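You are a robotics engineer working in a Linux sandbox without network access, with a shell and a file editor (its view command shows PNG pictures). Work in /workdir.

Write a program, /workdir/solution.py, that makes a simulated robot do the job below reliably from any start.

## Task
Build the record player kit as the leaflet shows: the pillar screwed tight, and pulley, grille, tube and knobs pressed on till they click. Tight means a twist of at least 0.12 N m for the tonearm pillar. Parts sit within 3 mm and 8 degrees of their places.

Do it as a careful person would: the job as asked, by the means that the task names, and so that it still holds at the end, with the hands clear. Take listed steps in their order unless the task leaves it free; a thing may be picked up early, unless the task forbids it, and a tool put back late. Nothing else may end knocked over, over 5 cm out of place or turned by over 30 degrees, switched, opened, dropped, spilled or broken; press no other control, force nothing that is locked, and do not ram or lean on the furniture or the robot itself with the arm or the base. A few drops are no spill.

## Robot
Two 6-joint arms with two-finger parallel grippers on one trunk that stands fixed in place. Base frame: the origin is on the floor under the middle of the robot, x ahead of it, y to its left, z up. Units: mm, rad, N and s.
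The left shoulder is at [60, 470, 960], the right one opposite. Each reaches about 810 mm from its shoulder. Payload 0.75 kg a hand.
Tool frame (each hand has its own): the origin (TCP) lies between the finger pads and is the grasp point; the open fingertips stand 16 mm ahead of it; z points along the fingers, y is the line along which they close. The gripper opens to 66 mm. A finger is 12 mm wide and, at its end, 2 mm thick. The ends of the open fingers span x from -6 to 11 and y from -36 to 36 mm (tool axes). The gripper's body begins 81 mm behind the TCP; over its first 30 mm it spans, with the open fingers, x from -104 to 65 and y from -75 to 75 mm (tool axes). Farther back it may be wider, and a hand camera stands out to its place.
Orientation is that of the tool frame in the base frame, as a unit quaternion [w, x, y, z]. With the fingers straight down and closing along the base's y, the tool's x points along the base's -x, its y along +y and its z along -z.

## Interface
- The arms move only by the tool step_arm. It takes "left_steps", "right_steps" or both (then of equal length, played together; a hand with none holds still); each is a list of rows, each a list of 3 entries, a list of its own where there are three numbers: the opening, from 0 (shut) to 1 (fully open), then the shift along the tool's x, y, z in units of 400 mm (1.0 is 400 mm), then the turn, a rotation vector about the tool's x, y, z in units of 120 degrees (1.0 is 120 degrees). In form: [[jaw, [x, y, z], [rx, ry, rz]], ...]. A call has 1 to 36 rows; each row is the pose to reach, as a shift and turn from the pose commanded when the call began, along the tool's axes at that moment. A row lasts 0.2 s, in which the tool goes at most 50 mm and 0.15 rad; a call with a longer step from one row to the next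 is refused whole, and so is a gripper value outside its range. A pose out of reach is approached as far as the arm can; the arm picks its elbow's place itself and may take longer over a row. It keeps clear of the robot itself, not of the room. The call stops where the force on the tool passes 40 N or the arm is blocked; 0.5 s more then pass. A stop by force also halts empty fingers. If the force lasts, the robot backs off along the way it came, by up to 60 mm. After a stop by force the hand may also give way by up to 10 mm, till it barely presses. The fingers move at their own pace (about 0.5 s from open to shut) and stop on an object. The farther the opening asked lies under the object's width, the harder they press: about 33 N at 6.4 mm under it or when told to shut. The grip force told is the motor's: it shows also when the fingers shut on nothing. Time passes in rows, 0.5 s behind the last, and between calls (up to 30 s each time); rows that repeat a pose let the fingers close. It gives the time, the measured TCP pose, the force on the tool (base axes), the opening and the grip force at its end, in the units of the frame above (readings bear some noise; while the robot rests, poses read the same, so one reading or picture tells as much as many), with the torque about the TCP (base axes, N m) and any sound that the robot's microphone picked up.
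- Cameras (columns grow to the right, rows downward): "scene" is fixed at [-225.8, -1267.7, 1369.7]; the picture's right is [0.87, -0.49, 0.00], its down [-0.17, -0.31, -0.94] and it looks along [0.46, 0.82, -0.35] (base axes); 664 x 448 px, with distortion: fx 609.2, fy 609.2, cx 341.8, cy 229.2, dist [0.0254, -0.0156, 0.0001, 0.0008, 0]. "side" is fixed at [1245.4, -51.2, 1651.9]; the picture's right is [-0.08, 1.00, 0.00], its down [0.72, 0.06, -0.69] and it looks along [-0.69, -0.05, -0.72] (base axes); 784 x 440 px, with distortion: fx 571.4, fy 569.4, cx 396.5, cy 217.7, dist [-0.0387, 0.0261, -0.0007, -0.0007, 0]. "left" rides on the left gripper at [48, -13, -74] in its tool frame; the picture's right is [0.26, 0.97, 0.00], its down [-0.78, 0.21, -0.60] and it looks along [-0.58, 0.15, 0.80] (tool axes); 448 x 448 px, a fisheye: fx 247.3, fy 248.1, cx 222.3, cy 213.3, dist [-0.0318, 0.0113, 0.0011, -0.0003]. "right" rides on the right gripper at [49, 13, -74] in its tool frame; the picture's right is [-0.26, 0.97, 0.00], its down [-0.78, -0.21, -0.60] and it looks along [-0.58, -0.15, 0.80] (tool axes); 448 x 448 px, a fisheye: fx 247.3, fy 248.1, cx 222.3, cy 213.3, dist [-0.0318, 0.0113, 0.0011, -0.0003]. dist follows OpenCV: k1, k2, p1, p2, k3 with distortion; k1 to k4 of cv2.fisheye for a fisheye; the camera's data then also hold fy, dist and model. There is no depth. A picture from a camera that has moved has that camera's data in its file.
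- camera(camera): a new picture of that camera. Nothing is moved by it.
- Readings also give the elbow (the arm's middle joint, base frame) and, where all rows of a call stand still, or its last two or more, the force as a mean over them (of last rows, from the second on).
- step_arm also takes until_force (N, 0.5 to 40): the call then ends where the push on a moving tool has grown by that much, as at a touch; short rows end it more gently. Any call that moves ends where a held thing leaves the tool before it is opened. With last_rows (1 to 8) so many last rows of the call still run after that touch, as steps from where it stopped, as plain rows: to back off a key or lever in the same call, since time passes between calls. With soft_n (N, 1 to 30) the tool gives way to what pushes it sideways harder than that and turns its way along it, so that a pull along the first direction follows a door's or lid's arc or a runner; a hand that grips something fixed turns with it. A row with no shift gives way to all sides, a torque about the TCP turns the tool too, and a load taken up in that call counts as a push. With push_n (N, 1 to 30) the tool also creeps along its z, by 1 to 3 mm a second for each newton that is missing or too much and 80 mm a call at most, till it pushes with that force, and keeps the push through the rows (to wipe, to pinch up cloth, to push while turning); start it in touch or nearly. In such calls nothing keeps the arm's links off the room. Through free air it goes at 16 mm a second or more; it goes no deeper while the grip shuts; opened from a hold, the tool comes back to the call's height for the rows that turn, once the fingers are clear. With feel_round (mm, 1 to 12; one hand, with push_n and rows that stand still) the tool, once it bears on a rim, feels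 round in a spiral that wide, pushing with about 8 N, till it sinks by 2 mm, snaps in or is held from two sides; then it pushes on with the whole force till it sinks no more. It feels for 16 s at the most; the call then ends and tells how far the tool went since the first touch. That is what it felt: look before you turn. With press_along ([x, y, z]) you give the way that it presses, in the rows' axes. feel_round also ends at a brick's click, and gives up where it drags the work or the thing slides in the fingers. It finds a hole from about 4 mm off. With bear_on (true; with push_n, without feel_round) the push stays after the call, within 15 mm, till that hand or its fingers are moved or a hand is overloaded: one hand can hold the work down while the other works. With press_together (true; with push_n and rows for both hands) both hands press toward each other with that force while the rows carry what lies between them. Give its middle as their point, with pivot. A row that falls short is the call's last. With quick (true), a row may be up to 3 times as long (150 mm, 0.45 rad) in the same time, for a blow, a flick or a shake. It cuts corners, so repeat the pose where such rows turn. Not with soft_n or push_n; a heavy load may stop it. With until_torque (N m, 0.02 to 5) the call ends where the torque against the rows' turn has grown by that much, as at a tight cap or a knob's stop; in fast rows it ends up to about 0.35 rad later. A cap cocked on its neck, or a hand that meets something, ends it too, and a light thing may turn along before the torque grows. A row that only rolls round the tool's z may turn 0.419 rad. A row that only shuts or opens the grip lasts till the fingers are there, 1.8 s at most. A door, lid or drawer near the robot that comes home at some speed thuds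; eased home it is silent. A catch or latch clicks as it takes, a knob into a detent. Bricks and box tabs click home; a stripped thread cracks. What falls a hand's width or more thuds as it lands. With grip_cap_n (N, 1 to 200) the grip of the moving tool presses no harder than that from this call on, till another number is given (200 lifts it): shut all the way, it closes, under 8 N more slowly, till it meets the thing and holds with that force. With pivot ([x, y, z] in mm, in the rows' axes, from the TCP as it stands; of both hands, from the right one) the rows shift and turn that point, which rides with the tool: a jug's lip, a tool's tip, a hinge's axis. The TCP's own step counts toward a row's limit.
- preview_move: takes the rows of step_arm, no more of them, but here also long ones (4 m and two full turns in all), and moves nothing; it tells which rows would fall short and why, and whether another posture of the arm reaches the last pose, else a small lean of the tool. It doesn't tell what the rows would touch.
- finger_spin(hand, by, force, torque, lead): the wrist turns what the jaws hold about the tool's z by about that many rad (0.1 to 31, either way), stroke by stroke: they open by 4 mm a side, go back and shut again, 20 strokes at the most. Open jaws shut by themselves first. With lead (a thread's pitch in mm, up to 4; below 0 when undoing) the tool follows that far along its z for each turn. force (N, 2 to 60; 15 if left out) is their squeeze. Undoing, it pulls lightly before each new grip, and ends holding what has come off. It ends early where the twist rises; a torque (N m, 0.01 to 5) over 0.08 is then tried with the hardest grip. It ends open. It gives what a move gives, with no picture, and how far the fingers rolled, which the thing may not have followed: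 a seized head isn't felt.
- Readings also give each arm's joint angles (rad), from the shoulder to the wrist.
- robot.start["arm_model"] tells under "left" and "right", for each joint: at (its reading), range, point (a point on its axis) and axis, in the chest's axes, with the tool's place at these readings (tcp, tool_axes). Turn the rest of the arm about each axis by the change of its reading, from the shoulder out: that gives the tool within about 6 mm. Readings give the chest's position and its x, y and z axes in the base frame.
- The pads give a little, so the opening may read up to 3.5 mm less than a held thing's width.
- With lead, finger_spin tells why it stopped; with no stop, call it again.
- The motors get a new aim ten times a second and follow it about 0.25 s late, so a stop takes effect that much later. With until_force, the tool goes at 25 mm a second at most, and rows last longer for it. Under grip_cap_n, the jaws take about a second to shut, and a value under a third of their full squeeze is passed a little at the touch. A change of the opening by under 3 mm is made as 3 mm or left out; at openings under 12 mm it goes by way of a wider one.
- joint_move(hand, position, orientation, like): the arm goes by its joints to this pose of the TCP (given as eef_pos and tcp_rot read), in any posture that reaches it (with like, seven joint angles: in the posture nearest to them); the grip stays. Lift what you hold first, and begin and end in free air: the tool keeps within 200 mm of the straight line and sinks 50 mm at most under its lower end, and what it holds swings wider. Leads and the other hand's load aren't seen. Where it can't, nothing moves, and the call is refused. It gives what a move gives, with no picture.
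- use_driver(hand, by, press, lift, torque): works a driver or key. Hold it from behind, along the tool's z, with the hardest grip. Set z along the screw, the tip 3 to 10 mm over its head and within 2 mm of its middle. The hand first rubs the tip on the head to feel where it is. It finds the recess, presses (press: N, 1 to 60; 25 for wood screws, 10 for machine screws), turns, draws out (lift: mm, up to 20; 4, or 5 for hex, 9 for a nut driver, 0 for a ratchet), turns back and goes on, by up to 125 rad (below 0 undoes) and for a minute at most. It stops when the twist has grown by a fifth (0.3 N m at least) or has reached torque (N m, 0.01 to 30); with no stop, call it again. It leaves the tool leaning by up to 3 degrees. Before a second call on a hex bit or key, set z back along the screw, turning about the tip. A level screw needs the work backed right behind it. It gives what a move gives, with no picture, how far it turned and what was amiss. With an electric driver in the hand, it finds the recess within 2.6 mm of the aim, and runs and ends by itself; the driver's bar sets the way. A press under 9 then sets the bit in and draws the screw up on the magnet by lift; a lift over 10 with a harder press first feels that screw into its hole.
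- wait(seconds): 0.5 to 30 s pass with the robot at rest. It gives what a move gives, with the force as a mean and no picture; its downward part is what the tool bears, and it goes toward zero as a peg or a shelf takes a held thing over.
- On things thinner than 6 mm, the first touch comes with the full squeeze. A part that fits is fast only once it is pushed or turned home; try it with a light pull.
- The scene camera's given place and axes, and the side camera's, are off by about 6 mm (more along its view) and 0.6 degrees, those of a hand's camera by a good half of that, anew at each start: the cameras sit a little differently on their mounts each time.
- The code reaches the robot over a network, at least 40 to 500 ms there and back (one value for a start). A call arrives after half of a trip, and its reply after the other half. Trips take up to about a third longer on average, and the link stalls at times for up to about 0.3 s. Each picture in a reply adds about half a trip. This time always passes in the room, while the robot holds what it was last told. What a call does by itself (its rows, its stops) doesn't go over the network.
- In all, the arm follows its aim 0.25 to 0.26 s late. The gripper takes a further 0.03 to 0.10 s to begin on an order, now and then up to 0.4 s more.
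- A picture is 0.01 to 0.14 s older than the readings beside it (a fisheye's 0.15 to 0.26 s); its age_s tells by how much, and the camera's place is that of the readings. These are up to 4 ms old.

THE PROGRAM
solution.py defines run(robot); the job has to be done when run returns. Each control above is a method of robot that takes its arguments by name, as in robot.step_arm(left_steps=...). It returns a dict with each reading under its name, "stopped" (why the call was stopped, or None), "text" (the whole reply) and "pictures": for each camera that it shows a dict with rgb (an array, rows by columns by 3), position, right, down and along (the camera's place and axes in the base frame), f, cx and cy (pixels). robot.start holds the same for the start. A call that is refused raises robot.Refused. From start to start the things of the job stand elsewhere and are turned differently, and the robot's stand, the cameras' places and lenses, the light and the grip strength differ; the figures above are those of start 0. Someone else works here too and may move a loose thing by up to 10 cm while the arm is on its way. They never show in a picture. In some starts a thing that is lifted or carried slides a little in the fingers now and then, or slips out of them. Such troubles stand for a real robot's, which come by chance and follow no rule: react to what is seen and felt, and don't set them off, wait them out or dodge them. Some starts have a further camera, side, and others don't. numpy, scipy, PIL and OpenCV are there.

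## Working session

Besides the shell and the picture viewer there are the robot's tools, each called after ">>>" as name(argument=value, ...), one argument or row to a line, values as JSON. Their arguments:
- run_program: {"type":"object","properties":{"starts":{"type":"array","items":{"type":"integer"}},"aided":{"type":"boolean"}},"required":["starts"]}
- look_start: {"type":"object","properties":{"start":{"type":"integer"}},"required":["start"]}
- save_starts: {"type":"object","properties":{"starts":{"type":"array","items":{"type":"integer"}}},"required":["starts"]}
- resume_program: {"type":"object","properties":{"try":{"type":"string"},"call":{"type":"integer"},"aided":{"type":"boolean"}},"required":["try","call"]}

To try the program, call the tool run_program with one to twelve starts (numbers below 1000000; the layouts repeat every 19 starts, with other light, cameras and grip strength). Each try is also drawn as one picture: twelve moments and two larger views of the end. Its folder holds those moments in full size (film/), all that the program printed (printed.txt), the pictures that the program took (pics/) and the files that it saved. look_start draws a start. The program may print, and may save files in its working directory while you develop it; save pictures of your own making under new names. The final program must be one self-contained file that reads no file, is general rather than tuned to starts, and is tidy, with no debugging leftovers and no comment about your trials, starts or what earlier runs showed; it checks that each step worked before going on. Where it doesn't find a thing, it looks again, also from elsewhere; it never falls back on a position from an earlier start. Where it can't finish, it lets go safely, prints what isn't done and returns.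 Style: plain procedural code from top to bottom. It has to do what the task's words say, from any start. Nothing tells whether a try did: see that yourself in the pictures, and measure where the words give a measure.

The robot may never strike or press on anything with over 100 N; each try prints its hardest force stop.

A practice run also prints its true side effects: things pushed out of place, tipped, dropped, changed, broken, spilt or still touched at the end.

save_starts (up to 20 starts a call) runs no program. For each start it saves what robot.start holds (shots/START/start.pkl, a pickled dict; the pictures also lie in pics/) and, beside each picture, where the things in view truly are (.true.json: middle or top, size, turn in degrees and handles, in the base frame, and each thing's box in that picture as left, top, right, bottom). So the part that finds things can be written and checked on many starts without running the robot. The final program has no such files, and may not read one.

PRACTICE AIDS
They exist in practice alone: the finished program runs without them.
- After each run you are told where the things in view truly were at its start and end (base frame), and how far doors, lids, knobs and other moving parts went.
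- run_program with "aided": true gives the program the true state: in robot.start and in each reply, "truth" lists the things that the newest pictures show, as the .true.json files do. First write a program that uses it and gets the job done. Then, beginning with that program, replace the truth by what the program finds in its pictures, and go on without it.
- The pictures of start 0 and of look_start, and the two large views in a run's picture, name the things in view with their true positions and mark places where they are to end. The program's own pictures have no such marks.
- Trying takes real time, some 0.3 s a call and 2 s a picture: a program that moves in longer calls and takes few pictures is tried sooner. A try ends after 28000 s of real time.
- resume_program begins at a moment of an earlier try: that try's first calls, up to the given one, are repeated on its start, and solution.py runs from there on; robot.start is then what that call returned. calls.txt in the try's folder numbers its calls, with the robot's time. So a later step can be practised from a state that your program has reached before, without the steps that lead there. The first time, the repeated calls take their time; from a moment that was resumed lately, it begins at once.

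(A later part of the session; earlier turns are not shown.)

```bash
cd /workdir; cat src/10_arm.py src/50_moving.py
```

```text
"""Builds the record player kit in the order of its leaflet.

The hand cameras are calibrated on the plinth, the parts are found by fitting their outlines, and the
plinth is slid into reach. Each part is then picked up, stood upright or handed over where that is
needed, put in its place and checked. Units are mm, rad and N; poses are 4 x 4 matrices.
"""
import contextlib
import itertools
from collections import Counter

import cv2
import numpy as np
from scipy.linalg import block_diag
from scipy.spatial.transform import Rotation

HANDS = ("left", "right")
OTHER = {"left": "right", "right": "left"}
UP = np.array([0.0, 0.0, 1.0])


class Setback(Exception):
    """A step did not work out."""


# ---------------------------------------------------------------- poses

def make_pose(rotation=None, place=(0.0, 0.0, 0.0)):
    """One pose or an array of them, from rotation matrices and places."""
    rotation = np.eye(3) if rotation is None else np.asarray(rotation)
    place = np.asarray(place, float)
    pose = np.zeros(np.broadcast_shapes(rotation.shape[:-2], place.shape[:-1]) + (4, 4))
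    pose[..., :3, :3] = rotation
    pose[..., :3, 3] = place
    pose[..., 3, 3] = 1.0
    return pose


def shift(x, y, z):
    return make_pose(None, np.stack(np.broadcast_arrays(x, y, z), -1))


def offset(pose, vector):
    """The pose shifted along the base's axes."""
    return make_pose(None, vector) @ pose


def turn(axis, angle):
    """Rotation about "x", "y" or "z", for one angle or an array of them."""
    angle = np.asarray(angle, float)
    i, j = {"x": (1, 2), "y": (2, 0), "z": (0, 1)}[axis]
    pose = np.tile(np.eye(4), angle.shape + (1, 1))
    pose[..., i, i] = pose[..., j, j] = np.cos(angle)
    pose[..., j, i] = np.sin(angle)
    pose[..., i, j] = -np.sin(angle)
    return pose


def from_twist(twist):
    """The pose given by a rotation vector and a shift."""
    return make_pose(cv2.Rodrigues(np.array(twist[:3], float))[0], twist[3:6])


def to_twist(pose):
    return np.concatenate([Rotation.from_matrix(pose[..., :3, :3]).as_rotvec(), pose[..., :3, 3]], -1)


def inverse(pose):
    back = np.swapaxes(pose[..., :3, :3], -1, -2)
    return make_pose(back, -(back @ pose[..., :3, 3:])[..., 0])


def transform(pose, points):
    """Points (n, 3) under one pose or an array of them, or one point under one pose."""
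    points = np.asarray(points)
    if points.ndim == 1:
        return pose[..., :3, :3] @ points + pose[..., :3, 3]
    return points @ np.swapaxes(pose[..., :3, :3], -1, -2) + pose[..., None, :3, 3]


def dot(a, b):
    return np.einsum("...i,...i->...", a, b)


def length(vector):
    return np.sqrt(dot(vector, vector))


def unit(vector):
    return vector / (length(vector)[..., None] + 1e-9)


def heading(vector):
    return np.arctan2(vector[..., 1], vector[..., 0])


def tool_pose(place, bearing=0.0, lean=0.0, spin=0.0, roll=0.0):
    """Fingers down, then leaning toward the bearing and spun about their own axis."""
    return (make_pose(None, place) @ turn("z", bearing) @ turn("y", np.pi - np.asarray(lean))
            @ turn("x", roll) @ turn("z", spin))


# ---------------------------------------------------------------- arm model

UPPER_ARM, ELBOW_CROOK, FOREARM, HAND = np.hypot(300, 60), np.arctan2(60, 300), 300.0, 199.6
JOINT_LOW = np.array([-2.0, -0.9, 0.33, -2.3, 0.3, -2.8])
JOINT_HIGH = np.array([2.0, 1.205, 2.7, 2.3, 2.1, 2.8])
JOINT_FRICTION = np.array([4.0, 13.0, 9.0, 2.5, 3.0, 5.0]) / 1000    # rad by which a joint trails its aim
JOINT_SAG = np.array([0.0, 2.8, 3.3, 13.0, 13.0, 60.0]) / 1000        # rad per N m of the arm's own weight
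JOINT_STIFFNESS = np.array([43.0, 265.0, 227.0, 78.0, 37.0, 10.4])    # N m per rad
PINCH = np.array([2.5, 0.0, 10.0])                                    # the middle of the fingertips in the tool's frame
FINGERTIP = np.array([3.4, 0.0, 15.9])                                # and their very end


def arm_frames(joints):
    """The frames of the six joints and of the tool, seen from the shoulder."""
    q = np.moveaxis(np.asarray(joints), -1, 0)
    links = (turn("z", q[0]), turn("y", q[1]), shift(60, 0, 300) @ turn("y", q[2]),
             shift(0, 0, FOREARM) @ turn("z", q[3]), turn("y", q[4]), turn("z", q[5]), shift(0, 0, HAND))
    return list(itertools.accumulate(links, np.matmul))


def solve_joints(pose):
    """The joints that give a tool pose seen from the shoulder; a straight arm where it is too far."""
    wrist = pose[..., :3, 3] - HAND * pose[..., :3, 2]
    bend = np.arccos(np.clip((dot(wrist, wrist) - UPPER_ARM ** 2 - FOREARM ** 2) / (2 * UPPER_ARM * FOREARM), -1, 1))
    rise = (np.arctan2(length(wrist[..., :2]), wrist[..., 2])
            - np.arctan2(FOREARM * np.sin(bend), UPPER_ARM + FOREARM * np.cos(bend)))
    rest = turn("y", -rise - bend) @ turn("z", -heading(wrist)) @ pose
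    return np.stack([heading(wrist), rise - ELBOW_CROOK, bend + ELBOW_CROOK, heading(rest[..., :3, 2]),
                     np.arccos(np.clip(rest[..., 2, 2], -1, 1)), np.arctan2(rest[..., 2, 1], -rest[..., 2, 0])], -1)


def tool_at(arm, joints):
    """Where the tool truly is at these joint readings."""
    return arm["base"] @ arm_frames(joints + arm["offsets"])[-1]


def joints_for(arm, pose):
    """The joint readings at which the tool truly has this pose."""
    return solve_joints(inverse(arm["base"]) @ pose) - arm["offsets"]


def within_limits(joints):
    """Whether the joints are in range, with the hand's housing clear of the forearm."""
    folded = (joints[..., 4] > 1.7) & (np.abs(joints[..., 5]) > 2.2)
    return np.all((joints > JOINT_LOW) & (joints < JOINT_HIGH), -1) & ~folded


def jacobian(joints, point=(0.0, 0.0, 0.0), frame=6):
    """How each joint moves a point that is fixed in one of the arm's frames (3 x 6, mm per rad)."""
    frames = np.array(arm_frames(joints))
    axes = frames[np.arange(6), :3, [2, 1, 1, 2, 1, 2]]
    moves = np.cross(axes, transform(frames[frame], point) - frames[:6, :3, 3])
    return moves.T * (np.arange(6) <= frame)


def sag(arm, joints):
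    """How far the joints must be aimed past their readings to bear the arm's weight and to give its push."""
    weights = ((7.8, (36, 0, 180), 1), (7.4, (0, 0, 150), 2), (8.8, (-5, 0, 80), 5))
    own = sum(weight * jacobian(joints, point, frame)[2] for weight, point, frame in weights)
    return (own * JOINT_SAG + arm["push"] @ jacobian(joints + arm["offsets"], PINCH) / JOINT_STIFFNESS) / 1000


# ---------------------------------------------------------------- motion

JAW_OPEN = 66.0


def read_pose(reply, hand):
    w, x, y, z = reply[hand + "_tcp_rot"]
    return make_pose(Rotation.from_quat([x, y, z, w]).as_matrix(), reply[hand + "_eef_pos"])


def camera_pose(picture):
    axes = np.array([picture["right"], picture["down"], picture["along"]]).T
    return make_pose(Rotation.from_matrix(axes).as_matrix(), picture["position"])


def new_arm(robot, hand):
    """What is known of an arm before it is calibrated."""
    start = robot.start
    shoulder = make_pose(None, np.round(np.add(start["chest position"], start["arm_model"][hand]["point"][1])))
    picture = start["pictures"].get(hand) or robot.camera(camera=hand)["pictures"][hand]
    mount = inverse(read_pose(start, hand)) @ camera_pose(picture)
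    return {"hand": hand, "shoulder": shoulder, "given_mount": mount, "base": shoulder, "mount": mount,
            "offsets": np.zeros(6), "errors": np.zeros(17), "jaw": JAW_OPEN, "push": np.zeros(3),
            "aim": solve_joints(inverse(shoulder) @ read_pose(start, hand)), "way": np.zeros(6), "drift": np.inf,
            "gain": 0.003, "held": None, "parked": True}


def note_readings(cell, reply):
    cell["reply"] = reply
    cell["clicks"] += any(sound in str(reply.get("heard")) for sound in ("snap", "click"))
    for hand in HANDS:
        arm = cell[hand]
        arm["read"] = read_pose(reply, hand)
        arm["joints"] = solve_joints(inverse(arm["shoulder"]) @ arm["read"])
        arm["tool"] = tool_at(arm, arm["joints"])
        arm["width"] = reply[hand + "_gripper_width"]
        arm["load"], arm["twist"] = reply[hand + "_ft_force"][2], reply[hand + "_torque"][2]


def jump(cell, hand, joints):
    """Go to these joints by an absolute move, after which the arm's aim is known exactly. Close to
    the other arm the robot refuses such a move, and then all stays as it is."""
    arm, robot = cell[hand], cell["robot"]
    aim = joints + sag(arm, joints)
    pose = arm["shoulder"] @ arm_frames(aim)[-1]
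    x, y, z, w = Rotation.from_matrix(pose[:3, :3]).as_quat().tolist()
    mirror = np.array([-1, 1, 1, -1, 1, -1]) if hand == "left" else 1
    with contextlib.suppress(robot.Refused):
        reply = robot.joint_move(hand=hand, position=pose[:3, 3].tolist(), orientation=[w, x, y, z],
                                 like=np.insert(aim * mirror, 2, 0.0).tolist())
        arm["aim"], arm["way"], arm["drift"] = aim, np.sign(joints - arm["joints"]), 0
        note_readings(cell, reply)


def short_steps(start, aims):
    """The aims, with more between them where a step is longer than a row may be."""
    steps, ahead = [start], list(aims)[::-1]
    while ahead:
        move = to_twist(inverse(arm_frames(steps[-1])[-1]) @ arm_frames(ahead[-1])[-1])
        if length(move[:3]) < (0.146 if np.abs(np.delete(move, 2)).max() > 1e-9 else 0.41) and length(move[3:]) < 49:
            steps.append(ahead.pop())
        else:
            ahead.append((steps[-1] + ahead[-1]) / 2)
    return np.array(steps[1:])


def play(cell, hand, aims, **options):
    """Aim an arm's joints row by row. Tells whether all rows ran in full. The true aim drifts a little
    from the reckoned one with each call, and by an unknown way when a call is cut short."""
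    arm = cell[hand]
    steps = short_steps(arm["aim"], np.clip(aims, JOINT_LOW - 0.2, JOINT_HIGH + [0.2, 0.01, 0.2, 0.2, 0.08, 0.2]))
    for chunk in np.array_split(steps, -(-len(steps) // 36)):
        moves = to_twist(inverse(arm_frames(arm["aim"])[-1]) @ arm_frames(chunk)[-1])
        rows = [[float(np.clip(arm["jaw"] / JAW_OPEN, 0, 1)), (move[3:] / 400).tolist(), (move[:3] / np.radians(120)).tolist()]
                for move in moves.round(8)]
        note_readings(cell, cell["robot"].step_arm(**{hand + "_steps": rows}, **options))
        stopped = bool(cell["reply"]["stopped"] or options)
        cut_short = stopped or "out of reach" in cell["reply"]["text"]
        arm["aim"] = arm["joints"] + sag(arm, arm["joints"]) * (not stopped) if cut_short else chunk[-1]
        arm["drift"] += np.inf if cut_short else 1
        check_hold(cell, hand)
        if cut_short:
            return False
    return True


def check_hold(cell, hand):
    """Make sure that the fingers still stand as far apart as the part in them is wide."""
    arm = cell[hand]
    if arm["held"]:
        cell["last seen"][arm["held"]] = arm["tool"][:3, 3]
        if not -4.5 < arm["width"] - arm["grip"] < 3 or "left the tool" in str(cell["reply"]["stopped"]):
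            raise Setback(f"the {arm['held']} is not held as it should be")


def aims_along(arm, path, afresh=False):
    """The aims that lead the joints along a path in spite of their sag and friction. Unless they start afresh,
    they keep whatever lead the aim has on the joints beyond these two."""
    aims, last = [], arm["joints"]
    lead = 0 if afresh else arm["aim"] - last - sag(arm, last) - JOINT_FRICTION * arm["way"]
    for joints in path:
        arm["way"] = np.clip(arm["way"] + (joints - last) / 0.0004, -1, 1)
        aims.append(joints + lead + sag(arm, joints) + JOINT_FRICTION * arm["way"])
        last = joints
    return aims


def paced(path, pace):
    """Rows along a finely given path of joints, up to pace mm long, that start and end gently."""
    poses = arm_frames(path)[-1]
    moves = to_twist(inverse(poses[:-1]) @ poses[1:])
    clock = np.r_[0, np.cumsum(np.maximum(length(moves[:, :3]) / 0.135, length(moves[:, 3:]) / pace) + 1e-9)]
    rows = np.arange(1, int(clock[-1]) + 4)
    speeds = np.minimum(np.minimum(rows / 2, (rows[::-1] / 3) ** 2), 1)
    return np.transpose([np.interp(np.cumsum(speeds) / speeds.sum() * clock[-1], clock, joint) for joint in path.T])


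def straight_path(arm, goal, count=21):
    """Joints along the straight way from where the tool is to a goal."""
    twist = to_twist(inverse(arm["tool"]) @ goal)
    return joints_for(arm, np.array([arm["tool"] @ from_twist(twist * share) for share in np.linspace(0, 1, count)]))


def glide(cell, hand, goal, pace=20, afresh=False):
    """Lead the tool straight to a pose. Tells whether nothing stopped it."""
    arm = cell[hand]
    return play(cell, hand, aims_along(arm, paced(straight_path(arm, goal), pace), afresh))


def steer(cell, hand, goal, point, axis, pace, force):
    """Edge a point of the tool along an axis to its goal, a step at a time, once the wrist has brought it in line.
    It gives up where the tool bears down with some force or falls behind. Gives how far the point still has to go."""
    arm, ease, across = cell[hand], np.array([0, 0, 0.02, 1, 1, 0]), np.eye(3) - np.outer(axis, axis)
    miss = transform(goal, point) - transform(arm["tool"], point)
    due, free_loads, lining_up = miss @ axis, [max(arm["load"], 2)], 6
    while 0.6 < miss @ axis < due + 12 - 10 * axis[2] and arm["load"] < np.median(free_loads) + force:
        lining_up = (lining_up - 1) * (length(across @ miss) > 3)
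        before, stride = miss @ axis, np.clip(miss @ axis, 1.5, pace) * (lining_up <= 0)
        moves = across @ jacobian(arm["joints"] + arm["offsets"], point)
        sideways = 0.45 * ease * (np.linalg.solve(moves * ease @ moves.T + 200 * np.eye(3), across @ miss) @ moves)
        onward = joints_for(arm, offset(arm["tool"], stride * axis)) - arm["joints"]
        due -= stride if play(cell, hand, [arm["aim"] + onward + np.clip(sideways, -0.01, 0.01)]) else np.inf
        miss = transform(goal, point) - transform(arm["tool"], point)
        if before - miss @ axis > 0.6 * stride:
            free_loads.append(arm["load"])
    return miss @ axis


def park_joints(arm):
    side = np.sign(arm["shoulder"][1, 3])
    return joints_for(arm, tool_pose([350, 520 * side, 1000], 0.17 * side))


# ---------------------------------------------------------------- moving and looking

OVERHEAD = TABLE + 105    # no loose thing stands as high as this


def clearance(solids, tools, points, enough):
    """How near the points of each tool pose come to the solids, up to a distance that is enough."""
    cloud = transform(tools, points).reshape(-1, 3)
    least = np.full(len(cloud), float(enough))
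    extents = dot(np.abs(solids["frame"][:, :3, :3]), solids["half"][:, None]) + enough
    lows, highs = solids["frame"][:, :3, 3] - extents, solids["frame"][:, :3, 3] + extents
    x, y, z = cloud.T.copy()
    for index in np.flatnonzero(np.all((lows < cloud.max(0, initial=-1e9)) & (highs > cloud.min(0, initial=1e9)), 1)):
        low, high = lows[index], highs[index]
        close = np.flatnonzero((z < high[2]) & (x > low[0]) & (x < high[0]) & (y > low[1]) & (y < high[1]))
        least[close] = np.minimum(least[close], gaps(solids[index:index + 1], cloud[close])[0])
    return least.reshape(len(tools), len(points)).min(1)


def carried_points(arm):
    """Points of the hand and of the part in it."""
    held = [transform(arm["held pose"], shape_of(arm["held"])["hull"][::skip] * [share, share, 1])
            for skip, share in ((1, 1), (3, 0.7), (4, 0.4), (9, 0.15)) if arm["held"]]
    return np.vstack([hand_points(max(arm["jaw"], arm["width"])), *held])


def swing(cell, hand, joints):
    """Go through free air to these joints, in an arch that is high enough."""
    arm = cell[hand]
    share = np.linspace(0, 1, 41)[:, None]
    rise = np.clip(np.sin(np.pi * share) * 1.4, 0, 1)
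    onward = (1 - np.cos(np.pi * np.clip(1.3 * share - 0.15, 0, 1))) / 2
    points, solids = carried_points(arm), obstacles(cell)
    for lift in (0, 0.05, 0.1, 0.16, 0.24, 0.35):
        path = arm["joints"] + onward * (joints - arm["joints"]) + rise * lift * np.array([0, -1, 0, 0, 0.6, 0])
        tools = tool_at(arm, path)
        room = np.minimum(clearance(solids, tools, points, 30), transform(tools, points)[..., 2].min(1) - TABLE - 30)
        if np.all(room >= np.minimum(np.where(share[:, 0] < 0.5, room[0], room[-1]) - 2 + 25 * rise[:, 0] ** 2, 25)):
            break
    play(cell, hand, aims_along(arm, paced(path, 30 if arm["held"] else 45), afresh=True))
    if arm["drift"] > 6:
        jump(cell, hand, joints)
    if length((tool_at(arm, joints) - arm["tool"])[:3, 3]) > 60:
        raise Setback(f"the {hand} arm was held up on its way")


def park(cell, hand):
    if not cell[hand]["parked"]:
        swing(cell, hand, park_joints(cell[hand]))
    cell[hand]["parked"] = True


def travel(cell, hand, joints):
    """Go to these joints, with the other arm out of the way."""
    park(cell, OTHER[hand])
    cell[hand]["parked"] = False
    swing(cell, hand, joints)


def hold_still(cell, hand, rows, **options):
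    play(cell, hand, [cell[hand]["aim"]] * rows, **options)


def look(cell, hand):
    """A new view from a hand's camera, taken once the arm is at rest."""
    arm = cell[hand]
    for _ in range(4):
        before = arm["read"]
        hold_still(cell, hand, 1)
        if length(arm["read"][:3, 3] - before[:3, 3]) < 1:
            break
    return make_view(arm, cell["robot"].camera(camera=hand)["pictures"][hand])


def viewpoints(cell, hand, places, distances):
    """Joints from which the camera may look at some places, the lines of sight, and which of these are free."""
    arm, count = cell[hand], 2500
    draw = cell["dice"].uniform
    tools = tool_pose(np.zeros(3), draw(-np.pi, np.pi, count), draw(0, 0.85, count), draw(-np.pi, np.pi, count))
    target = arm["mount"][:3, 3] + draw(*distances, (count, 1)) * [-0.25, 0, 0.97]
    tools[:, :3, 3] = cell["dice"].choice(places, count) - dot(tools[:, :3, :3], target[:, None])
    joints, points = joints_for(arm, tools), hand_points(JAW_OPEN)
    good = within_limits(joints) & (joints[:, 2] > 0.5) & (transform(tools, points)[..., 2].min(1) > OVERHEAD)
    good[good] = clearance(obstacles(cell), tools[good], points, 30) > 25
    cameras = tools[good] @ arm["mount"]
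    pixels = lens(arm["open view"], transform(inverse(cameras), places))
    return joints[good], cameras[:, None, :3, 3] - places, sample(cv2.erode(arm["open view"]["free"], np.ones((41, 41)), borderValue=0), pixels)


def visit(cell, hand, stations):
    """Look from each of these sets of joints, the nearest first, with the fingers open."""
    arm, stations = cell[hand], list(stations)
    arm["jaw"] = JAW_OPEN
    while stations:
        travel(cell, hand, stations.pop(np.argmin([length((joints - arm["joints"]) * [2, 2, 1, 1, 1, 1]) for joints in stations])))
        yield look(cell, hand)


def look_over(cell, hand, places, count, sides=ring_round(2 * UP, 1)):
    """Views that together show these places closely and from these sides."""
    joints, sights, free = viewpoints(cell, hand, places, (150, 300))
    solids, centre = obstacles(cell), places.mean(0, keepdims=True)
    screened = hidden(solids[gaps(solids, centre)[:, 0] > 2], centre + sights.mean(1), centre.repeat(len(joints), 0))
    worth = np.maximum(unit(sights) @ unit(sides).T, 0) ** 8 * (free * (200 / length(sights)) ** 2 / (1 + screened[:, None]))[..., None]
    chosen = []
    for _ in range(min(count, len(joints))):
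        way = length(joints[:, None] - np.vstack([cell[hand]["joints"], joints[chosen]])).min(1)
        gain = (np.sqrt(worth + worth[chosen].sum(0)) - np.sqrt(worth[chosen].sum(0))).sum((1, 2))
        chosen.append((gain / (10 + way)).argmax())
    return list(visit(cell, hand, joints[chosen]))


def calibrate(cell, hand):
    """Find the plinth, look at it in very different postures, and solve for the arm's errors."""
    arm = cell[hand]
    side = np.sign(arm["shoulder"][1, 3])
    for x, y, spin in ((480, 110, 0.0), (430, 50, 0.6), (510, 200, -0.6), (380, 160, 0.0)):
        arm["open view"] = next(visit(cell, hand, [joints_for(arm, tool_pose([x, y * side, 1040], -0.7 * side, 0.35, spin))]))
        if learn_from(cell, arm["open view"]):
            break
    else:
        raise Setback("the plinth doesn't show")
    joints = viewpoints(cell, hand, transform(cell["poses"]["plinth"], 40 * level(np.arange(6.0))), (200, 320))[0]
    joints, chosen = joints[np.abs(joints[:, 5]) < 2], [arm["joints"]]
    for _ in range(6):
        chosen.append(joints[length((joints[:, None] - np.array(chosen)) * [2, 1, 1, 1, 2, 0.6]).min(1).argmax()])
    for view in visit(cell, hand, chosen[1:]):
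        learn_from(cell, view)
    steady = np.median([view["rgb"] for view in cell["views"] if view["hand"] == hand], 0)
    fingers = dict(view, rgb=steady, pose=HERE, free=np.ones_like(view["free"]))
    arm["fingertips"] = refine([fingers], fingertip_shape(), inverse(arm["mount"]), stiffness(0.004, 3), reaches=(10, 6, 3, 2, 1.5))[0]
    solve_calibration(cell)


def nearest_hand(cell, place):
    return min(HANDS, key=lambda hand: length(place - cell[hand]["shoulder"][:3, 3]))


def active_hand(cell, place):
    """The hand that is at work, or else the one nearer to a place."""
    return next((hand for hand in HANDS if not cell[hand]["parked"]), nearest_hand(cell, place))


def reachable_field(cell, hand):
    """Places all over the part of the table that a hand can work on."""
    places = FIELD[::8, ::8].reshape(-1, 3)
    return places[length(places - cell[hand]["shoulder"][:3, 3]) < 790]


def survey(cell):
    """Calibrate both arms, look over the table, and find everything on it."""
    poses = cell["poses"]
    for hand, side in zip(HANDS, (1, -1)):
        calibrate(cell, hand)
        places, tray = reachable_field(cell, hand), hand + " tray"
        places = places[(places[:, 0] > 320) & (gaps(obstacles(cell, ("left tray",)), places).min(0) > 0)]
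        for view in look_over(cell, hand, places, 5):
            learn_from(cell, view)
        poses[tray] = find_furniture(cell, tray, cell["views"], (550, poses["plinth"][1, 3] + 310 * side, TABLE + TRAY_HEIGHT))
        poses["leaflet"] = find_furniture(cell, "leaflet", cell["views"], (730, poses["plinth"][1, 3], TABLE))
        for view in look_over(cell, hand, places[gaps(placed(SHAPES[tray]["solids"], poses[tray]), places)[0] < 70], 9):
            learn_from(cell, view)
    for name in ("left tray", "right tray", "leaflet"):
        poses[name] = find_furniture(cell, name, cell["views"], poses[name][:3, 3])
    for least, name in itertools.product((1.5 * LIKELY, LIKELY), SEARCH_ORDER):
        if name not in poses:
            spot(cell, name, cell["views"], least)
    cell["views"].clear()


def examine(cell, name, pose):
    """Look closely at what seems to be a part, and at the hub and the pillar broadside. Gives its score and pose."""
    place = middle(name, pose)
    sides = ring_round(0 * UP, 1) @ pose[:3, :3].T if name in PINS else ring_round(1.2 * UP, 1)
    views = look_over(cell, nearest_hand(cell, place), ring_round(place, radius_of(name)), 4, sides)
    if not views:
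        return 0.0, pose
    poses = [pose, find_at(cell, name, views, place)[1]]
    return polish(cell, name, views, best_of(cell, name, views, [pose for pose in poses if pose is not None])[1])


def spot(cell, name, views, least):
    """Note where some views show a part, if they do so with some least score."""
    best, found = least, None
    for score, pose in candidates(cell, name, views)[:3]:
        if best < CLEAR and (found is None or score > best / 2):
            score, pose = examine(cell, name, pose) if score < CLEAR or name in PINS else (score, pose)
            best, found = (score, pose) if score > best else (best, found)
    if found is not None:
        if name in KNOBS:
            found = right_way_round(name, views, found, obstacles(cell))
        hull = transform(found, shape_of(name)["hull"])
        found = offset(found, np.clip((floor_at(cell, hull) - hull[:, 2]).max(), 0, 1.5) * UP)
        cell["poses"][name] = flipped(name, found) if name in EVEN_ENDED and found[2, 2] < 0 else found
```

```bash
cd /workdir; cat src/60_planning.py; cat dev/lg.sh dev/tail_a.py dev/pre.py
```

```text
# ---------------------------------------------------------------- planning grasps

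PINCH_DEPTHS = {7: 0, 11.5: 0.15, 14: 0.7, 15.5: 2}     # tool z at which a part may be pinched, and how poor that is
SPARE = 9.0                                              # by how much the fingers open beyond a part's width
STANDOFF = 45.0                                          # how far the tool stands back before it reaches for a part
REGRASP = 2.5                                            # what it costs to put a part down and take it anew
TOP_HEAVY = ("hub", "rest", "pillar", "cartridge", "tube")    # parts that don't stand upright on the table
WEBS = np.array([(-78.5, -16.9, 0.624, 36), (-136, -36, 0, 31), (141, 72, 0, 24), (112, 101, np.pi / 2, 24)])
WEB_SPAN = 44.0    # the plinth is held by a web beside a hole: its place, the heading across it, and its width


def spins_of(name, seated=False):
    """The turns about its own axis that make no difference to a part."""
    count = 24 if KIT[name]["round"] or (seated and name == "platter") else 1 if name == "tonearm" else 2
    return turn("z", np.arange(count) * 2 * np.pi / count)


def levelled(name, pose):
    """The same pose of a round part, spun so that its y is level."""
    return pose @ turn("z", heading(pose[2, :2])) if KIT[name]["round"] else pose


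def holds_of(name):
    """The ways to hold a part: the tool's poses in its frame, the widths, and how poor each way is."""
    pitches, solids, found = turn("y", np.pi - np.radians(np.arange(-180, 180, 7.5))), shape_of(name)["solids"], []
    for (frame, width), (depth, cost) in itertools.product(KIT[name]["grips"], PINCH_DEPTHS.items()):
        holds = frame @ pitches @ shift(-0.5 if name == "pillar" else -PINCH[0], 0, -depth)
        if name == "platter":
            holds = holds[(holds[:, 2, 2] < -0.75) & (depth < 15)]
        else:
            holds = holds[clearance(solids, holds, hand_points(width + 2), 1) > 0]
        cost += 0.1 * (frame is not KIT[name]["grips"][0][0]) + 1.5 * (width < 10)
        found += [(hold, width, cost + 12 * hold[2, 0] ** 2 * (name == "platter")) for hold in holds]
    return map(np.array, zip(*found))


def awkwardness(cell, hand, tools, widths, without):
    """How awkward each tool pose is with the fingers round a width; infinite where it is out of reach or blocked.
    The open fingers may rest on the floor. Poses like one that has just failed count as awkward too."""
    arm, solids = cell[hand], obstacles(cell, without)
    if "tonearm" in cell["fitted"].keys() - without:
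        solids = np.concatenate([solids, placed(SHAPES["under the tonearm"]["solids"], cell["poses"]["tonearm"])])
    floors, costs = solids["half"][:, 0] == 150, np.full(tools.shape[:-2], np.inf)
    for width in np.unique(widths):
        good = (tools[..., 2, 2] < -0.45) & (widths == width)
        for back in (0, STANDOFF):
            good[good] = within_limits(joints_for(arm, tools[good] @ shift(0, 0, -back)))
        poses, joints = tools[good], joints_for(arm, tools[good])
        spread, tips = hand_points(min(width + SPARE, JAW_OPEN)), finger_sections(np.array([15.9, 8]), width).reshape(-1, 3)
        spread_height, tip_height, body_height = (
            np.minimum(clearance(solids[floors], poses, points, 12), transform(poses, points)[..., 2].min(1) - TABLE)
            for points in (spread[spread[:, 2] > 0], tips, spread[spread[:, 2] < -35]))
        room = np.minimum.reduce([clearance(solids[~floors], poses, np.vstack([spread, tips]), 6), body_height - 4,
                                  clearance(solids[~floors], poses, spread[spread[:, 2] < -60], 14) - 8])
        costs[good] = (np.where((room > -1) & (tip_height > -0.3), 3 * (1 - room / 6) ** 2, np.inf)
                       + 0.3 * np.maximum(1.5 - spread_height, 0) + np.arccos(-poses[:, 2, 2].clip(-1, 1)) ** 2
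                       + 2 * np.maximum(0.6 - joints[:, 2], 0) + np.maximum(0.6 - joints[:, 4], 0) + 0.005 * joints[:, 5] ** 4
                       + np.interp(joints[:, 1], [1.1, 1.15, 1.2], [0, 0.3, 2]))
    for failed in cell["failed"]:
        costs += 1.5 * np.exp(-np.sum(((tools - failed) / [0.42, 0.42, 0.42, 120]) ** 2, (-1, -2)))
    return costs


def skewed_width(width, skew):
    """How wide a part is for fingers that meet it askew."""
    return np.minimum(width / np.cos(skew) + 14 * abs(np.tan(skew)), JAW_OPEN - SPARE)


def grasp_costs(cell, hand, name, pose, holds, widths, skew=0.0):
    """The tool poses that take a part in each hold, by hold and spin, and their costs."""
    pinches = levelled(name, pose) @ spins_of(name) @ holds[:, None] @ shift(*PINCH)
    tools = make_pose((turn("z", skew) @ pinches)[..., :3, :3], pinches[..., :3, 3]) @ shift(*-PINCH)
    return tools, awkwardness(cell, hand, tools, skewed_width(widths, skew)[:, None], (name,))


def seat_of(cell, name):
    return cell["poses"][KIT[name]["parent"]] @ KIT[name]["seat"]


def crossing_cost(cell, hand):
    """How bad it is that a hand at the tonearm's head reaches past the other one at its hub."""
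    past = KIT["cartridge"]["seat"][1, 3] * cell["poses"]["plinth"][1, 1] * -np.sign(cell[hand]["shoulder"][1, 3])
    return np.inf if past > 45 else max(past, 0) ** 2 / 300


def seating_costs(cell, hand, name, holds, widths):
    """The tool poses that seat a part in each hold, by hold and spin, and their costs. The camera should look
    along the way in, and the part may be let go before the last bit of that way."""
    seat, kit = seat_of(cell, name), KIT[name]
    seats, outward = seat @ spins_of(name, seated=True), seat[:3, 2]
    if kit["reversible"]:
        seats = np.vstack([seats, flipped(name, seats)])
    if name == "platter":    # its bore is so wide that it goes on at a tilt too
        seats = np.vstack(seats @ turn("x", [[0], [-0.07], [0.07], [-0.14], [0.14]]))
    tools = seats @ holds[:, None]
    stations = [min(kit["depth"] - 6.5, 7)] if outward[2] > 0.5 else [0, 25, 50]
    costs = np.max([awkwardness(cell, hand, offset(tools, gap * outward), widths[:, None], (name,)) for gap in stations], 0)
    costs += 100 * (1 - (seats[:, :3, 2] @ outward) ** 2)
    slant = np.arccos(unit(tools[..., :3, :3] @ cell[hand]["mount"][:3, 3]) @ outward)
    if name == "cartridge":    # the other hand needs room to hold the tonearm down
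        hub = cell["poses"]["tonearm"][:3, 3]
        toward_helper = unit((cell[OTHER[hand]]["shoulder"][:3, 3] - hub) * [1, 1, 0])
        costs += crossing_cost(cell, hand)
        costs += np.maximum(((tools @ shift(-20, 0, -110))[..., :3, 3] - hub) @ toward_helper - 30, 0) ** 2 / 1500
    return tools, costs + (2 if outward[2] > 0.5 else 0.3) * np.maximum(slant - 0.6, 0) ** 2


def free_place(cell, hands, name):
    """A place on a free patch of the table, well within the reach of these hands."""
    places = FIELD[::4, ::4].reshape(-1, 3)
    places = places[over_table(cell, places, 130)]
    away = np.max([length((places - cell[hand]["shoulder"][:3, 3])[:, :2]) for hand in hands], 0)
    room = np.minimum(gaps(obstacles(cell, (name,)), places).min(0), 110)
    return places[(room - np.abs(away - 430) / 4 - np.maximum(away - 660, 0)).argmax()]


def staging_poses(name, place):
    """Poses in which a part may be put down at a place."""
    tilts = [tilt for tilt in KIT[name]["tilts"] if tilt > 0 or name not in TOP_HEAVY]
    poses = [turn("z", yaw) @ turn("y", tilt) for tilt in tilts
             for yaw in spaced(0, 2 * np.pi, 0.8 if np.sin(tilt) > 0.1 or not KIT[name]["round"] else 7)]
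    return set_down(name, np.array(poses), place, TABLE)


def plan_route(cell, name, holds, widths, poor, left):
    """For each hand the cost that is left from each hold to the seat if stops may lie on the way, and these stops.
    A stop is a pose on the table with the cost that is left from there."""
    poses = np.vstack([staging_poses(name, free_place(cell, hands, name)) for hands in (HANDS[:1], HANDS[1:], HANDS)])
    grasps = {hand: np.array([grasp_costs(cell, hand, name, pose, holds, widths)[1].min(1) for pose in poses]) for hand in HANDS}
    for _ in range(3):
        onward = REGRASP + np.min([grasps[hand] + poor + left[hand] for hand in HANDS], (0, 2))
        left = {hand: np.minimum(left[hand], (grasps[hand] + onward[:, None]).min(0)) for hand in HANDS}
    return left, list(zip(poses, onward))


def best_grasp(cell, name, holds, widths, onward):
    """The best way to take a part from where it lies, given each hand's costs from each hold onward. A part
    that allows no proper grasp is met askew, so that it turns as the fingers shut."""
    for skews in ((0,), (-0.35, 0.35, -0.7, 0.7, -1, 1)):
        ways = list(itertools.product(HANDS, skews))
        tools, costs = map(np.array, zip(*[grasp_costs(cell, hand, name, cell["poses"][name], holds, widths, skew) for hand, skew in ways]))
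        costs += np.array([onward[hand] + 2 * abs(skew) for hand, skew in ways])[..., None]
        way, hold, spin = np.unravel_index(costs.argmin(), costs.shape)
        if np.isfinite(costs.min()):
            break
    hand, skew = ways[way]
    return {"hand": hand, "tool": tools[way, hold, spin], "hold": holds[hold], "width": widths[hold],
            "span": skewed_width(widths[hold], skew), "cost": costs.min(), "stops": []}


def plan_pick(cell, name):
    """The best way to take a part so that it gets to its seat, straight away or by way of stops."""
    holds, widths, poor = holds_of(name)
    left = {hand: seating_costs(cell, hand, name, holds, widths)[1].min(1) for hand in HANDS}
    if name == "platter":    # it may swing square to the fingers
        left = {hand: np.maximum(costs, costs[poor.argmin()]) for hand, costs in left.items()}
    plan = best_grasp(cell, name, holds, widths, {hand: poor + left[hand] for hand in HANDS})
    if plan["cost"] > REGRASP + 1 or plan["span"] > plan["width"]:
        left, stops = plan_route(cell, name, holds, widths, poor, left)
        plan = dict(best_grasp(cell, name, holds, widths, {hand: poor + left[hand] for hand in HANDS}), stops=stops)
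    return plan


def plan_put(cell, hand, stops):
    """The pose in which to leave the held part, and whether that is its seat or only a stop on the way."""
    arm = cell[hand]
    name, holds, widths = arm["held"], inverse(arm["held pose"])[None], np.array([arm["grip"]])
    ways = [seating_costs(cell, hand, name, holds, widths)]
    for pose, onward in stops:
        tools, costs = grasp_costs(cell, hand, name, pose, holds, widths)
        ways.append((tools, costs + onward))
    best = np.argmin([costs.min() for _, costs in ways])
    tools, costs = ways[best]
    if np.isinf(costs.min()):
        raise Setback(f"the {name} can't reach its seat as it is held")
    return tools[0, costs.argmin()] @ arm["held pose"], best == 0


def plan_way(cell):
    """Poses through which to slide the plinth so that the hands reach the seats from above, and the parts in that way."""
    poses, plinth = cell["poses"], cell["poses"]["plinth"]
    rim = np.vstack([outline(150, 110, 16, 8)[0] - drop * UP for drop in (5, 20, 36)])
    seats = {"plinth": plinth}
    for name, kit in KIT.items():
        seats[name] = seats[kit["parent"]] @ kit["seat"]
    carriers = {name: nearest_hand(cell, poses.get(name, seats[name])[:3, 3]) for name in KIT}
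    needs = [(name, hand, 530, 0.01) for name, hand in carriers.items()] + [("platter", carriers["platter"], 575, 0.05)]
    needs += [("pillar", hand, 620, 0.05) for hand in HANDS] + [("pillar", nearest_hand(cell, seats["pillar"][:3, 3]), 550, 0.2)]
    goals = (FIELD[15:80:3, 90:210:4].reshape(-1, 3) - plinth[:3, 3]) * [1, 1, 0]
    strain = length(goals) / 10 + sum(weight * np.maximum(length((goals + (seats[name] - cell[hand]["shoulder"])[:3, 3])[:, :2]) - easy, 0) ** 2
                                      for name, hand, easy, weight in needs)
    solids = obstacles(cell, ("plinth", *KIT))
    least = min(clearance(solids, plinth[None], rim, 14)[0] - 2, 12)
    for goal, bend in itertools.product(goals[np.argsort(strain)], (0, 0.5, -0.2)):
        corners = np.array([0 * UP, goal * [0.5, bend / 2, 0], goal * [1, bend, 0], goal])
        path = offset(plinth, np.vstack([corners[:1]] + [np.linspace(start, end, int(np.ceil(length(end - start) / 30)) + 1)[1:]
                                                         for start, end in zip(corners, corners[1:])]))
        if clearance(solids, path[-1:], rim, 14)[0] > 12 and clearance(solids, path, rim, 14).min() > least:
            rooms = {name: clearance(placed(shape_of(name)["solids"], poses[name]), path, rim, 14) for name in KIT if name in poses}
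            return path, [name for name, room in rooms.items() if room.min() < min(room[0] - 2, 8)]
    return plinth[None], []


def plan_slide(cell, stands):
    """The hand that slides the plinth, its tool's pose in the plinth's frame, the width of the web that it
    holds, and as many of the plinth's poses as it reaches."""
    webs, leans, spins, rolls = np.reshape(np.meshgrid(range(len(WEBS)), np.arange(-0.9, 0.91, 0.1), [0, np.pi], np.arange(-0.3, 0.31, 0.06)), (4, -1))
    x, y, across, widths = WEBS[webs.astype(int)].T
    holds = tool_pose(np.c_[x, y, 0 * x - 4], across + np.pi / 2, leans, spins, rolls) @ shift(*-PINCH)
    way = unit(transform(inverse(stands[0]), stands[-1, :3, 3]))
    costs = np.array([awkwardness(cell, hand, stands[:, None] @ holds, np.array([WEB_SPAN]), ("plinth",)) for hand in HANDS])
    costs = (np.maximum.accumulate(costs, 1) + 3 * leans ** 2 + 10 * rolls ** 2 + np.abs(x * way[1] - y * way[0]) / 60
             - 0.25 * np.arange(len(stands))[:, None])
    if np.isinf(costs.min()):
        raise Setback("the plinth's holes are out of reach")
    side, last, hold = np.unravel_index(costs.argmin(), costs.shape)
    return HANDS[side], holds[hold], widths[hold], stands[:last + 1]
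#!/bin/bash
# lg.sh run_start [from [to]] : compact log
f=/workdir/runs/${1/_/_start}/log.txt
awk -v a=${2:-0} -v b=${3:-99999} '{if(match($0,/^  #[0-9]+/))n=substr($0,4,RLENGTH-3)+0; if(n>=a&&n<=b)print}' $f | grep -v "^==" | grep -v "spot.*true off \[ *-\?[0-9]\. *-\?[0-9]\. *-\?[0-9]\.\]\|spot knob . at" | cut -c1-170 | sed 's/^ *//; s/  */ /g; s/\[ /[/g; s/ | row 2 ([a-z]* hand)//; s/\. / /g; s/\.\]/]/g; s/plan_//; s/reach_in //; s/true off/off/' | awk '/ (pick|inspect|slide|candidates|locate_plinth) |^Setback/{printf "\n"} {printf "%s; ",$0} END{print ""}'


def run(robot, real=run):
    import sys,traceback;sys.path.insert(0,'/workdir/dev');import hooks
    G=globals();hooks.wrap(robot,G);cell=hooks.resume(robot,G);hooks.spies(G);G['PATIENCE']=18
    try:
        if cell is None: return real(robot)
        exec(open('/workdir/dev/pre.py').read())
        build(cell)
    except Exception:
        print('CRASH',traceback.format_exc())
for _s in G['STEPS']:
    if _s not in cell['done']: break
G['STEPS']=G['STEPS'][:G['STEPS'].index(_s)+1]
G['EXPOSED']=set()
```

```bash
cd /workdir; dev/lg.sh 046_9504 200 900 | cut -c1-700; echo; dev/lg.sh 046_9512 180 330 | cut -c1-600; echo; dev/lg.sh 046_9507 430 490 | cut -c1-600
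```

```text
#227 grasp seen 0.42 miss [-0.3 0.1 -0.3] width 22.9; #232 held 0.37 moved [2.3 1.2 0.1] w 22.9 tilt 76/72; #241 put_aside ok; 
#251 slide left web [-78 -18] lean 23 [484.6 5.4] -> [356 -16] (goal [356 -16]); #266 grasp seen 0.69 miss [-2.3 -1.4 -1.1] width 47.7; #271 row 1 (left hand): the held thing left the tool; 
#277 locate_plinth [425 0.9] yaw -166.1; 
#277 slide left web [-79 -17] lean 11 [425 0.9] -> [356 -16] (goal [356 -16]); #288 grasp seen 0.69 miss [-1.4 -1.3 1.3] width 46.8; 
#300 locate_plinth [345.8 -27.1] yaw -167.7; 
#300 pick motor left w30/30 pitch 52 lean 29 cost 1.2 at [480 179 755] t81 off [-1 -2 0] t81; #314 grasp seen 0.39 miss [0.1 -0 1.5] width 28.3; #315 put seat lean 52; 
Setback: the plinth is not where it was; #322 held 0.32 moved [0.4 -0.6 -0.3] w 28.3 tilt 81/81; #332 put_aside ok; #334 track_plinth NONE; 
#338 locate_plinth [439.9 5.9] yaw -168.0; 
#347 pick motor left w30/30 pitch 38 lean 44 cost 1.6 at [293 489 755] t80 off [4 -1 0] t81; #359 grasp seen 0.43 miss [-0.3 0 0.2] width 28.3; #360 put seat lean 38; #364 held 0.29 moved [-0.2 0.8 0.4] w 28.3 tilt 0/2; #368 held 0.23 moved [-0 -0.1 0.6] w 28.3 tilt 0/2; entry [1 0.2 -5.5] [0.5, 0.5, 0.4]; left [1.3 -0.5 1.8] [-4.5, 4.3, 8.1]; 
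#396 inspect motor 0.40 at [-105.4 -35.8 0.6] err [0.5 -0.3 0.2] TRUE [-104.7 -35.7 1 ] tilt 0; 
#396 pick bush left w16/16 pitch 120 lean 59 cost 8.0 at [438 509 754] t179 off [4 -2 -1] t180; #408 grasp seen 0.54 miss [-1.2 1 0 ] width 14.9; #409 put stop [298 484] lean 49; #413 held 0.49 moved [-1.3 0.7 0.3] w 14.9 tilt 72/72; 
#424 pick bush left w28/28 pitch 38 lean 33 cost 1.1 at [296 488 752] t71 off [1 -4 41] t72; 
Setback: the bush is not where it was; #430 track_plinth NONE; 
#433 locate_plinth [440.3 5.7] yaw -168.1; 
#443 pick bush left w28/28 pitch 45 lean 28 cost 1.6 at [302 492 752] t70 off [3 -1 0] t71; #454 grasp seen 0.58 miss [0.1 -0.5 0.2] width 26.7; #455 put seat lean 45; #460 held 0.07 moved [0.1 0.3 1 ] w 26.7 tilt 0/1; #465 held 0.07 moved [0.1 -0.2 0.5] w 26.7 tilt 0/1; entry [0.4 -0.4 -3.5] [-3.7, 4.8, 4.9]; #476 the left went: [0.7, -0.1, -2.1]: SANK; felt [1.2 -0.4 -5.3] [-1.1, 2.3, -1.3]; left [1.6 -0.6 12.4] [-10.0, 12.3, 8.9]; 
#493 inspect bush 0.59 at [-55.4 0.2 9.1] err [0.4 13.6 0.8] TRUE [-54.9 0.5 10 ] tilt 1; pressed 36 [-6.2 5.7 -3.6] [13.7, -15.2, 30.1]; 
#522 inspect bush 0.20 at [-56.1 0.4 7.7] err [1.1 12.2 2.3] TRUE [-53.3 -1.9 7 ] tilt 13; pressed 40 [-1.7 4.8 -2.3] [15.1, -16.2, 31.8]; 
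#561 inspect bush 0.50 at [-54.7 -1.9 5.2] err [2 9.7 6.7] TRUE [-54.3 -1.7 6 ] tilt 10; #582 row 2 (left hand): the force on the tool passed its limit at 40 N (the readings are from after the stop); pressed 44 [0.9 1.5 -0.4] [2.1, -1.8, 0.8]; 
#596 inspect bush 0.45 at [-54.9 -1.6 4.5] err [1.6 9 8.1] TRUE [-55.3 -1.5 5 ] tilt 8; pressed 24 [-10.5 11.8 -16.5] [0.8, -0.2, 12.3]; 
#625 inspect bush 0.53 at [-54.9 -1.4 4.1] err [1.4 8.6 9.6] TRUE [-55.3 -1.5 5 ] tilt 9; #647 row 2 (left hand): the force on the tool passed its limit at 40 N (the readings are from after the stop); pressed 44 [-6.4 0.7 -1.2] [-3.4, 5.4, 0.5]; 
#661 inspect bush 0.61 at [-54.3 0.3 1.1] err [0.8 5.6 7.2] TRUE [-54.1 -0.7 4 ] tilt 8; pressed 32 [-1.4 -7.8 2.1] [-1.0, -0.2, 23.7]; 
#692 inspect bush 0.40 at [-54.1 0.7 1.3] err [1.2 5.8 2.2] TRUE [-53.9 0.3 3 ] tilt 6; 
#692 pick pulley right w14/14 pitch 38 lean 38 cost 3.4 at [569 -151 747] t2 off [-5 -5 0] t0; #703 grasp seen 0.52 miss [-0.3 2.7 -1.4] width 12.6; #704 put seat lean 37; #708 held 0.38 moved [-0.7 0.1 0.9] w 12.6 tilt 1/0; #712 held 0.38 moved [-0.2 -0.1 0.4] w 12.6 tilt 1/1; entry [1.2 2 -2.1] [-5.6, -5.8, 6.8]; #725 the right went: [-2.1, -3.1, -0.5]; felt [-1.5 -2 -11.3] [-0.7, 0.1, -1.3]; left [0.1 -0.5 -1.5] [1.4, 1.3, 6.9]; 
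#748 inspect pulley 0.26 at [-105.1 -36.2 17.1] err [0.5 0.1 0.6] TRUE [-103.7 -35.9 18 ] tilt 0; pressed 48 [-4.8 4 0.9] [11.9, -10.6, 32.6]; 
#787 inspect pulley 0.23 at [-105.5 -36.2 17.6] err [0.6 0.6 0.5] TRUE [-104.9 -36.7 18 ] tilt 0; #807 row 2 (left hand): the force on the tool passed its limit at 40 N (the readings are from after the stop); pressed 44 [-1.3 3.8 0.4] [2.2, -1.7, 0.5]; 
#821 inspect pulley 0.37 at [-105.2 -36.1 17.5] err [0.4 0.5 0.3] TRUE [-104.7 -35.7 18 ] tilt 0; 
#821 pick pulley left w14/14 pitch 128 lean 52 cost 7.4 at [534 62 797] t180 off [-1 -3 1] t0; #833 grasp seen 0.29 miss [1.1 -1 0.5] width 12.8; #834 put stop [299 482] lean 38; #838 held 0.34 moved [-0.2 0.8 -0.8] w 12.8 tilt 89/90; 
#848 pick pulley left w14/14 pitch 60 lean 30 cost 2.3 at [296 488 747] t90 off [2 0 41] t90; #860 grasp seen 0.54 miss [-0.3 -0.2 0.7] width 12.8; #861 put seat lean 60; #865 held 0.51 moved [0.7 -1.8 3.9] w 12.8 tilt 1/180; #869 held 0.42 moved [0.6 0.1 -0.3] w 12.8 tilt 1/179; entry [-0.2 -0.5 -7 ] [-3.1, 2.8, 2.0]; left [0.2 -0.7 -2.9] [-3.4, 2.4, 3.7]; 
#894 inspect pulley 0.21 at [-104.8 -36.1 16 ] err [0.4 -1 0.3] TRUE [-104.7 -35.7 17 ] tilt 180; pressed 44 [-4.3 1.4 1.3] [12.9, -11.3, 34.2]; 

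#183 examine pillar 0.32 ends 0.06 0.07; 
#183 slide left web [-77 -20] lean 7 [554.4 16.8] -> [296 0] (goal [296 0]); #194 grasp seen 0.70 miss [-0.2 -0.1 -0.4] width 46.2; #204 row 4 (left hand): the arm was blocked; 
#210 locate_plinth [328.3 16 ] yaw -90.8; 
#210 pick motor left w30/30 pitch 0 lean 1 cost 2.4 at [454 240 767] t1 off [-5 3 0] t0; #222 grasp seen 0.35 miss [0 -0.1 0.8] width 28.3; #223 put seat lean 0; 
Setback: the plinth is not where it was; #230 held 0.41 moved [-0.8 0.4 0.6] w 28.3 tilt 1/0; #240 put_aside ok; #242 track_plinth NONE; 
#246 locate_plinth [407.3 5.3] yaw -90.2; 
#257 pick motor left w30/30 pitch 0 lean 1 cost 0.0 at [297 264 761] t1 off [-6 2 0] t0; #270 grasp seen 0.34 miss [0.4 0.2 -0.3] width 28.5; #271 put seat lean 0; #275 held 0.32 moved [-0.7 -0.4 0.5] w 28.5 tilt 1/1; #279 held 0.29 moved [0.1 0 0 ] w 28.5 tilt 0/0; entry [-0.1 0.2 -5.6] [0.3, -0.1, 1.8]; left [0.1 -0.2 3.8] [-2.7, 2.7, 12.1]; 
#305 inspect motor 0.35 at [-104.9 -35.7 0.5] err [0.4 -0.4 0.4] TRUE [-105 -36 1] tilt 0; 
#305 pick bush left w28/28 pitch 0 lean 1 cost 0.0 at [470 413 760] t1 off [-6 3 -1] t0; #315 grasp seen 0.54 miss [-0 -0.2 0.1] width 26.8; #316 put seat lean 0; #320 held 0.08 moved [-0.7 0.9 -0 ] w 26.8 tilt 1/1; #324 held 0.09 moved [-0.4 0.1 -0.4] w 26.8 tilt 1/1; entry [-0.6 -0.3 1 ] [-2.4, 2.1, 4.6]; 


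#444 inspect bush 0.43 at [-56.2 1.2 6 ] err [1.7 10.5 6.3] TRUE [-56.3 1.1 7 ] tilt 9; #467 row 2 (right hand): the force on the tool passed its limit at 40 N (the readings are from after the stop); pressed 48 [-3.6 1.6 -3.3] [-1.8, -2.3, 1.7]; 
#481 inspect bush 0.49 at [-54.2 0.3 1.8] err [0.9 6.3 5.5] TRUE [-54.3 1.3 3 ] tilt 7; pressed 44 [1.8 0.8 -6.4] [1.8, 3.4, 35.6]; 
```

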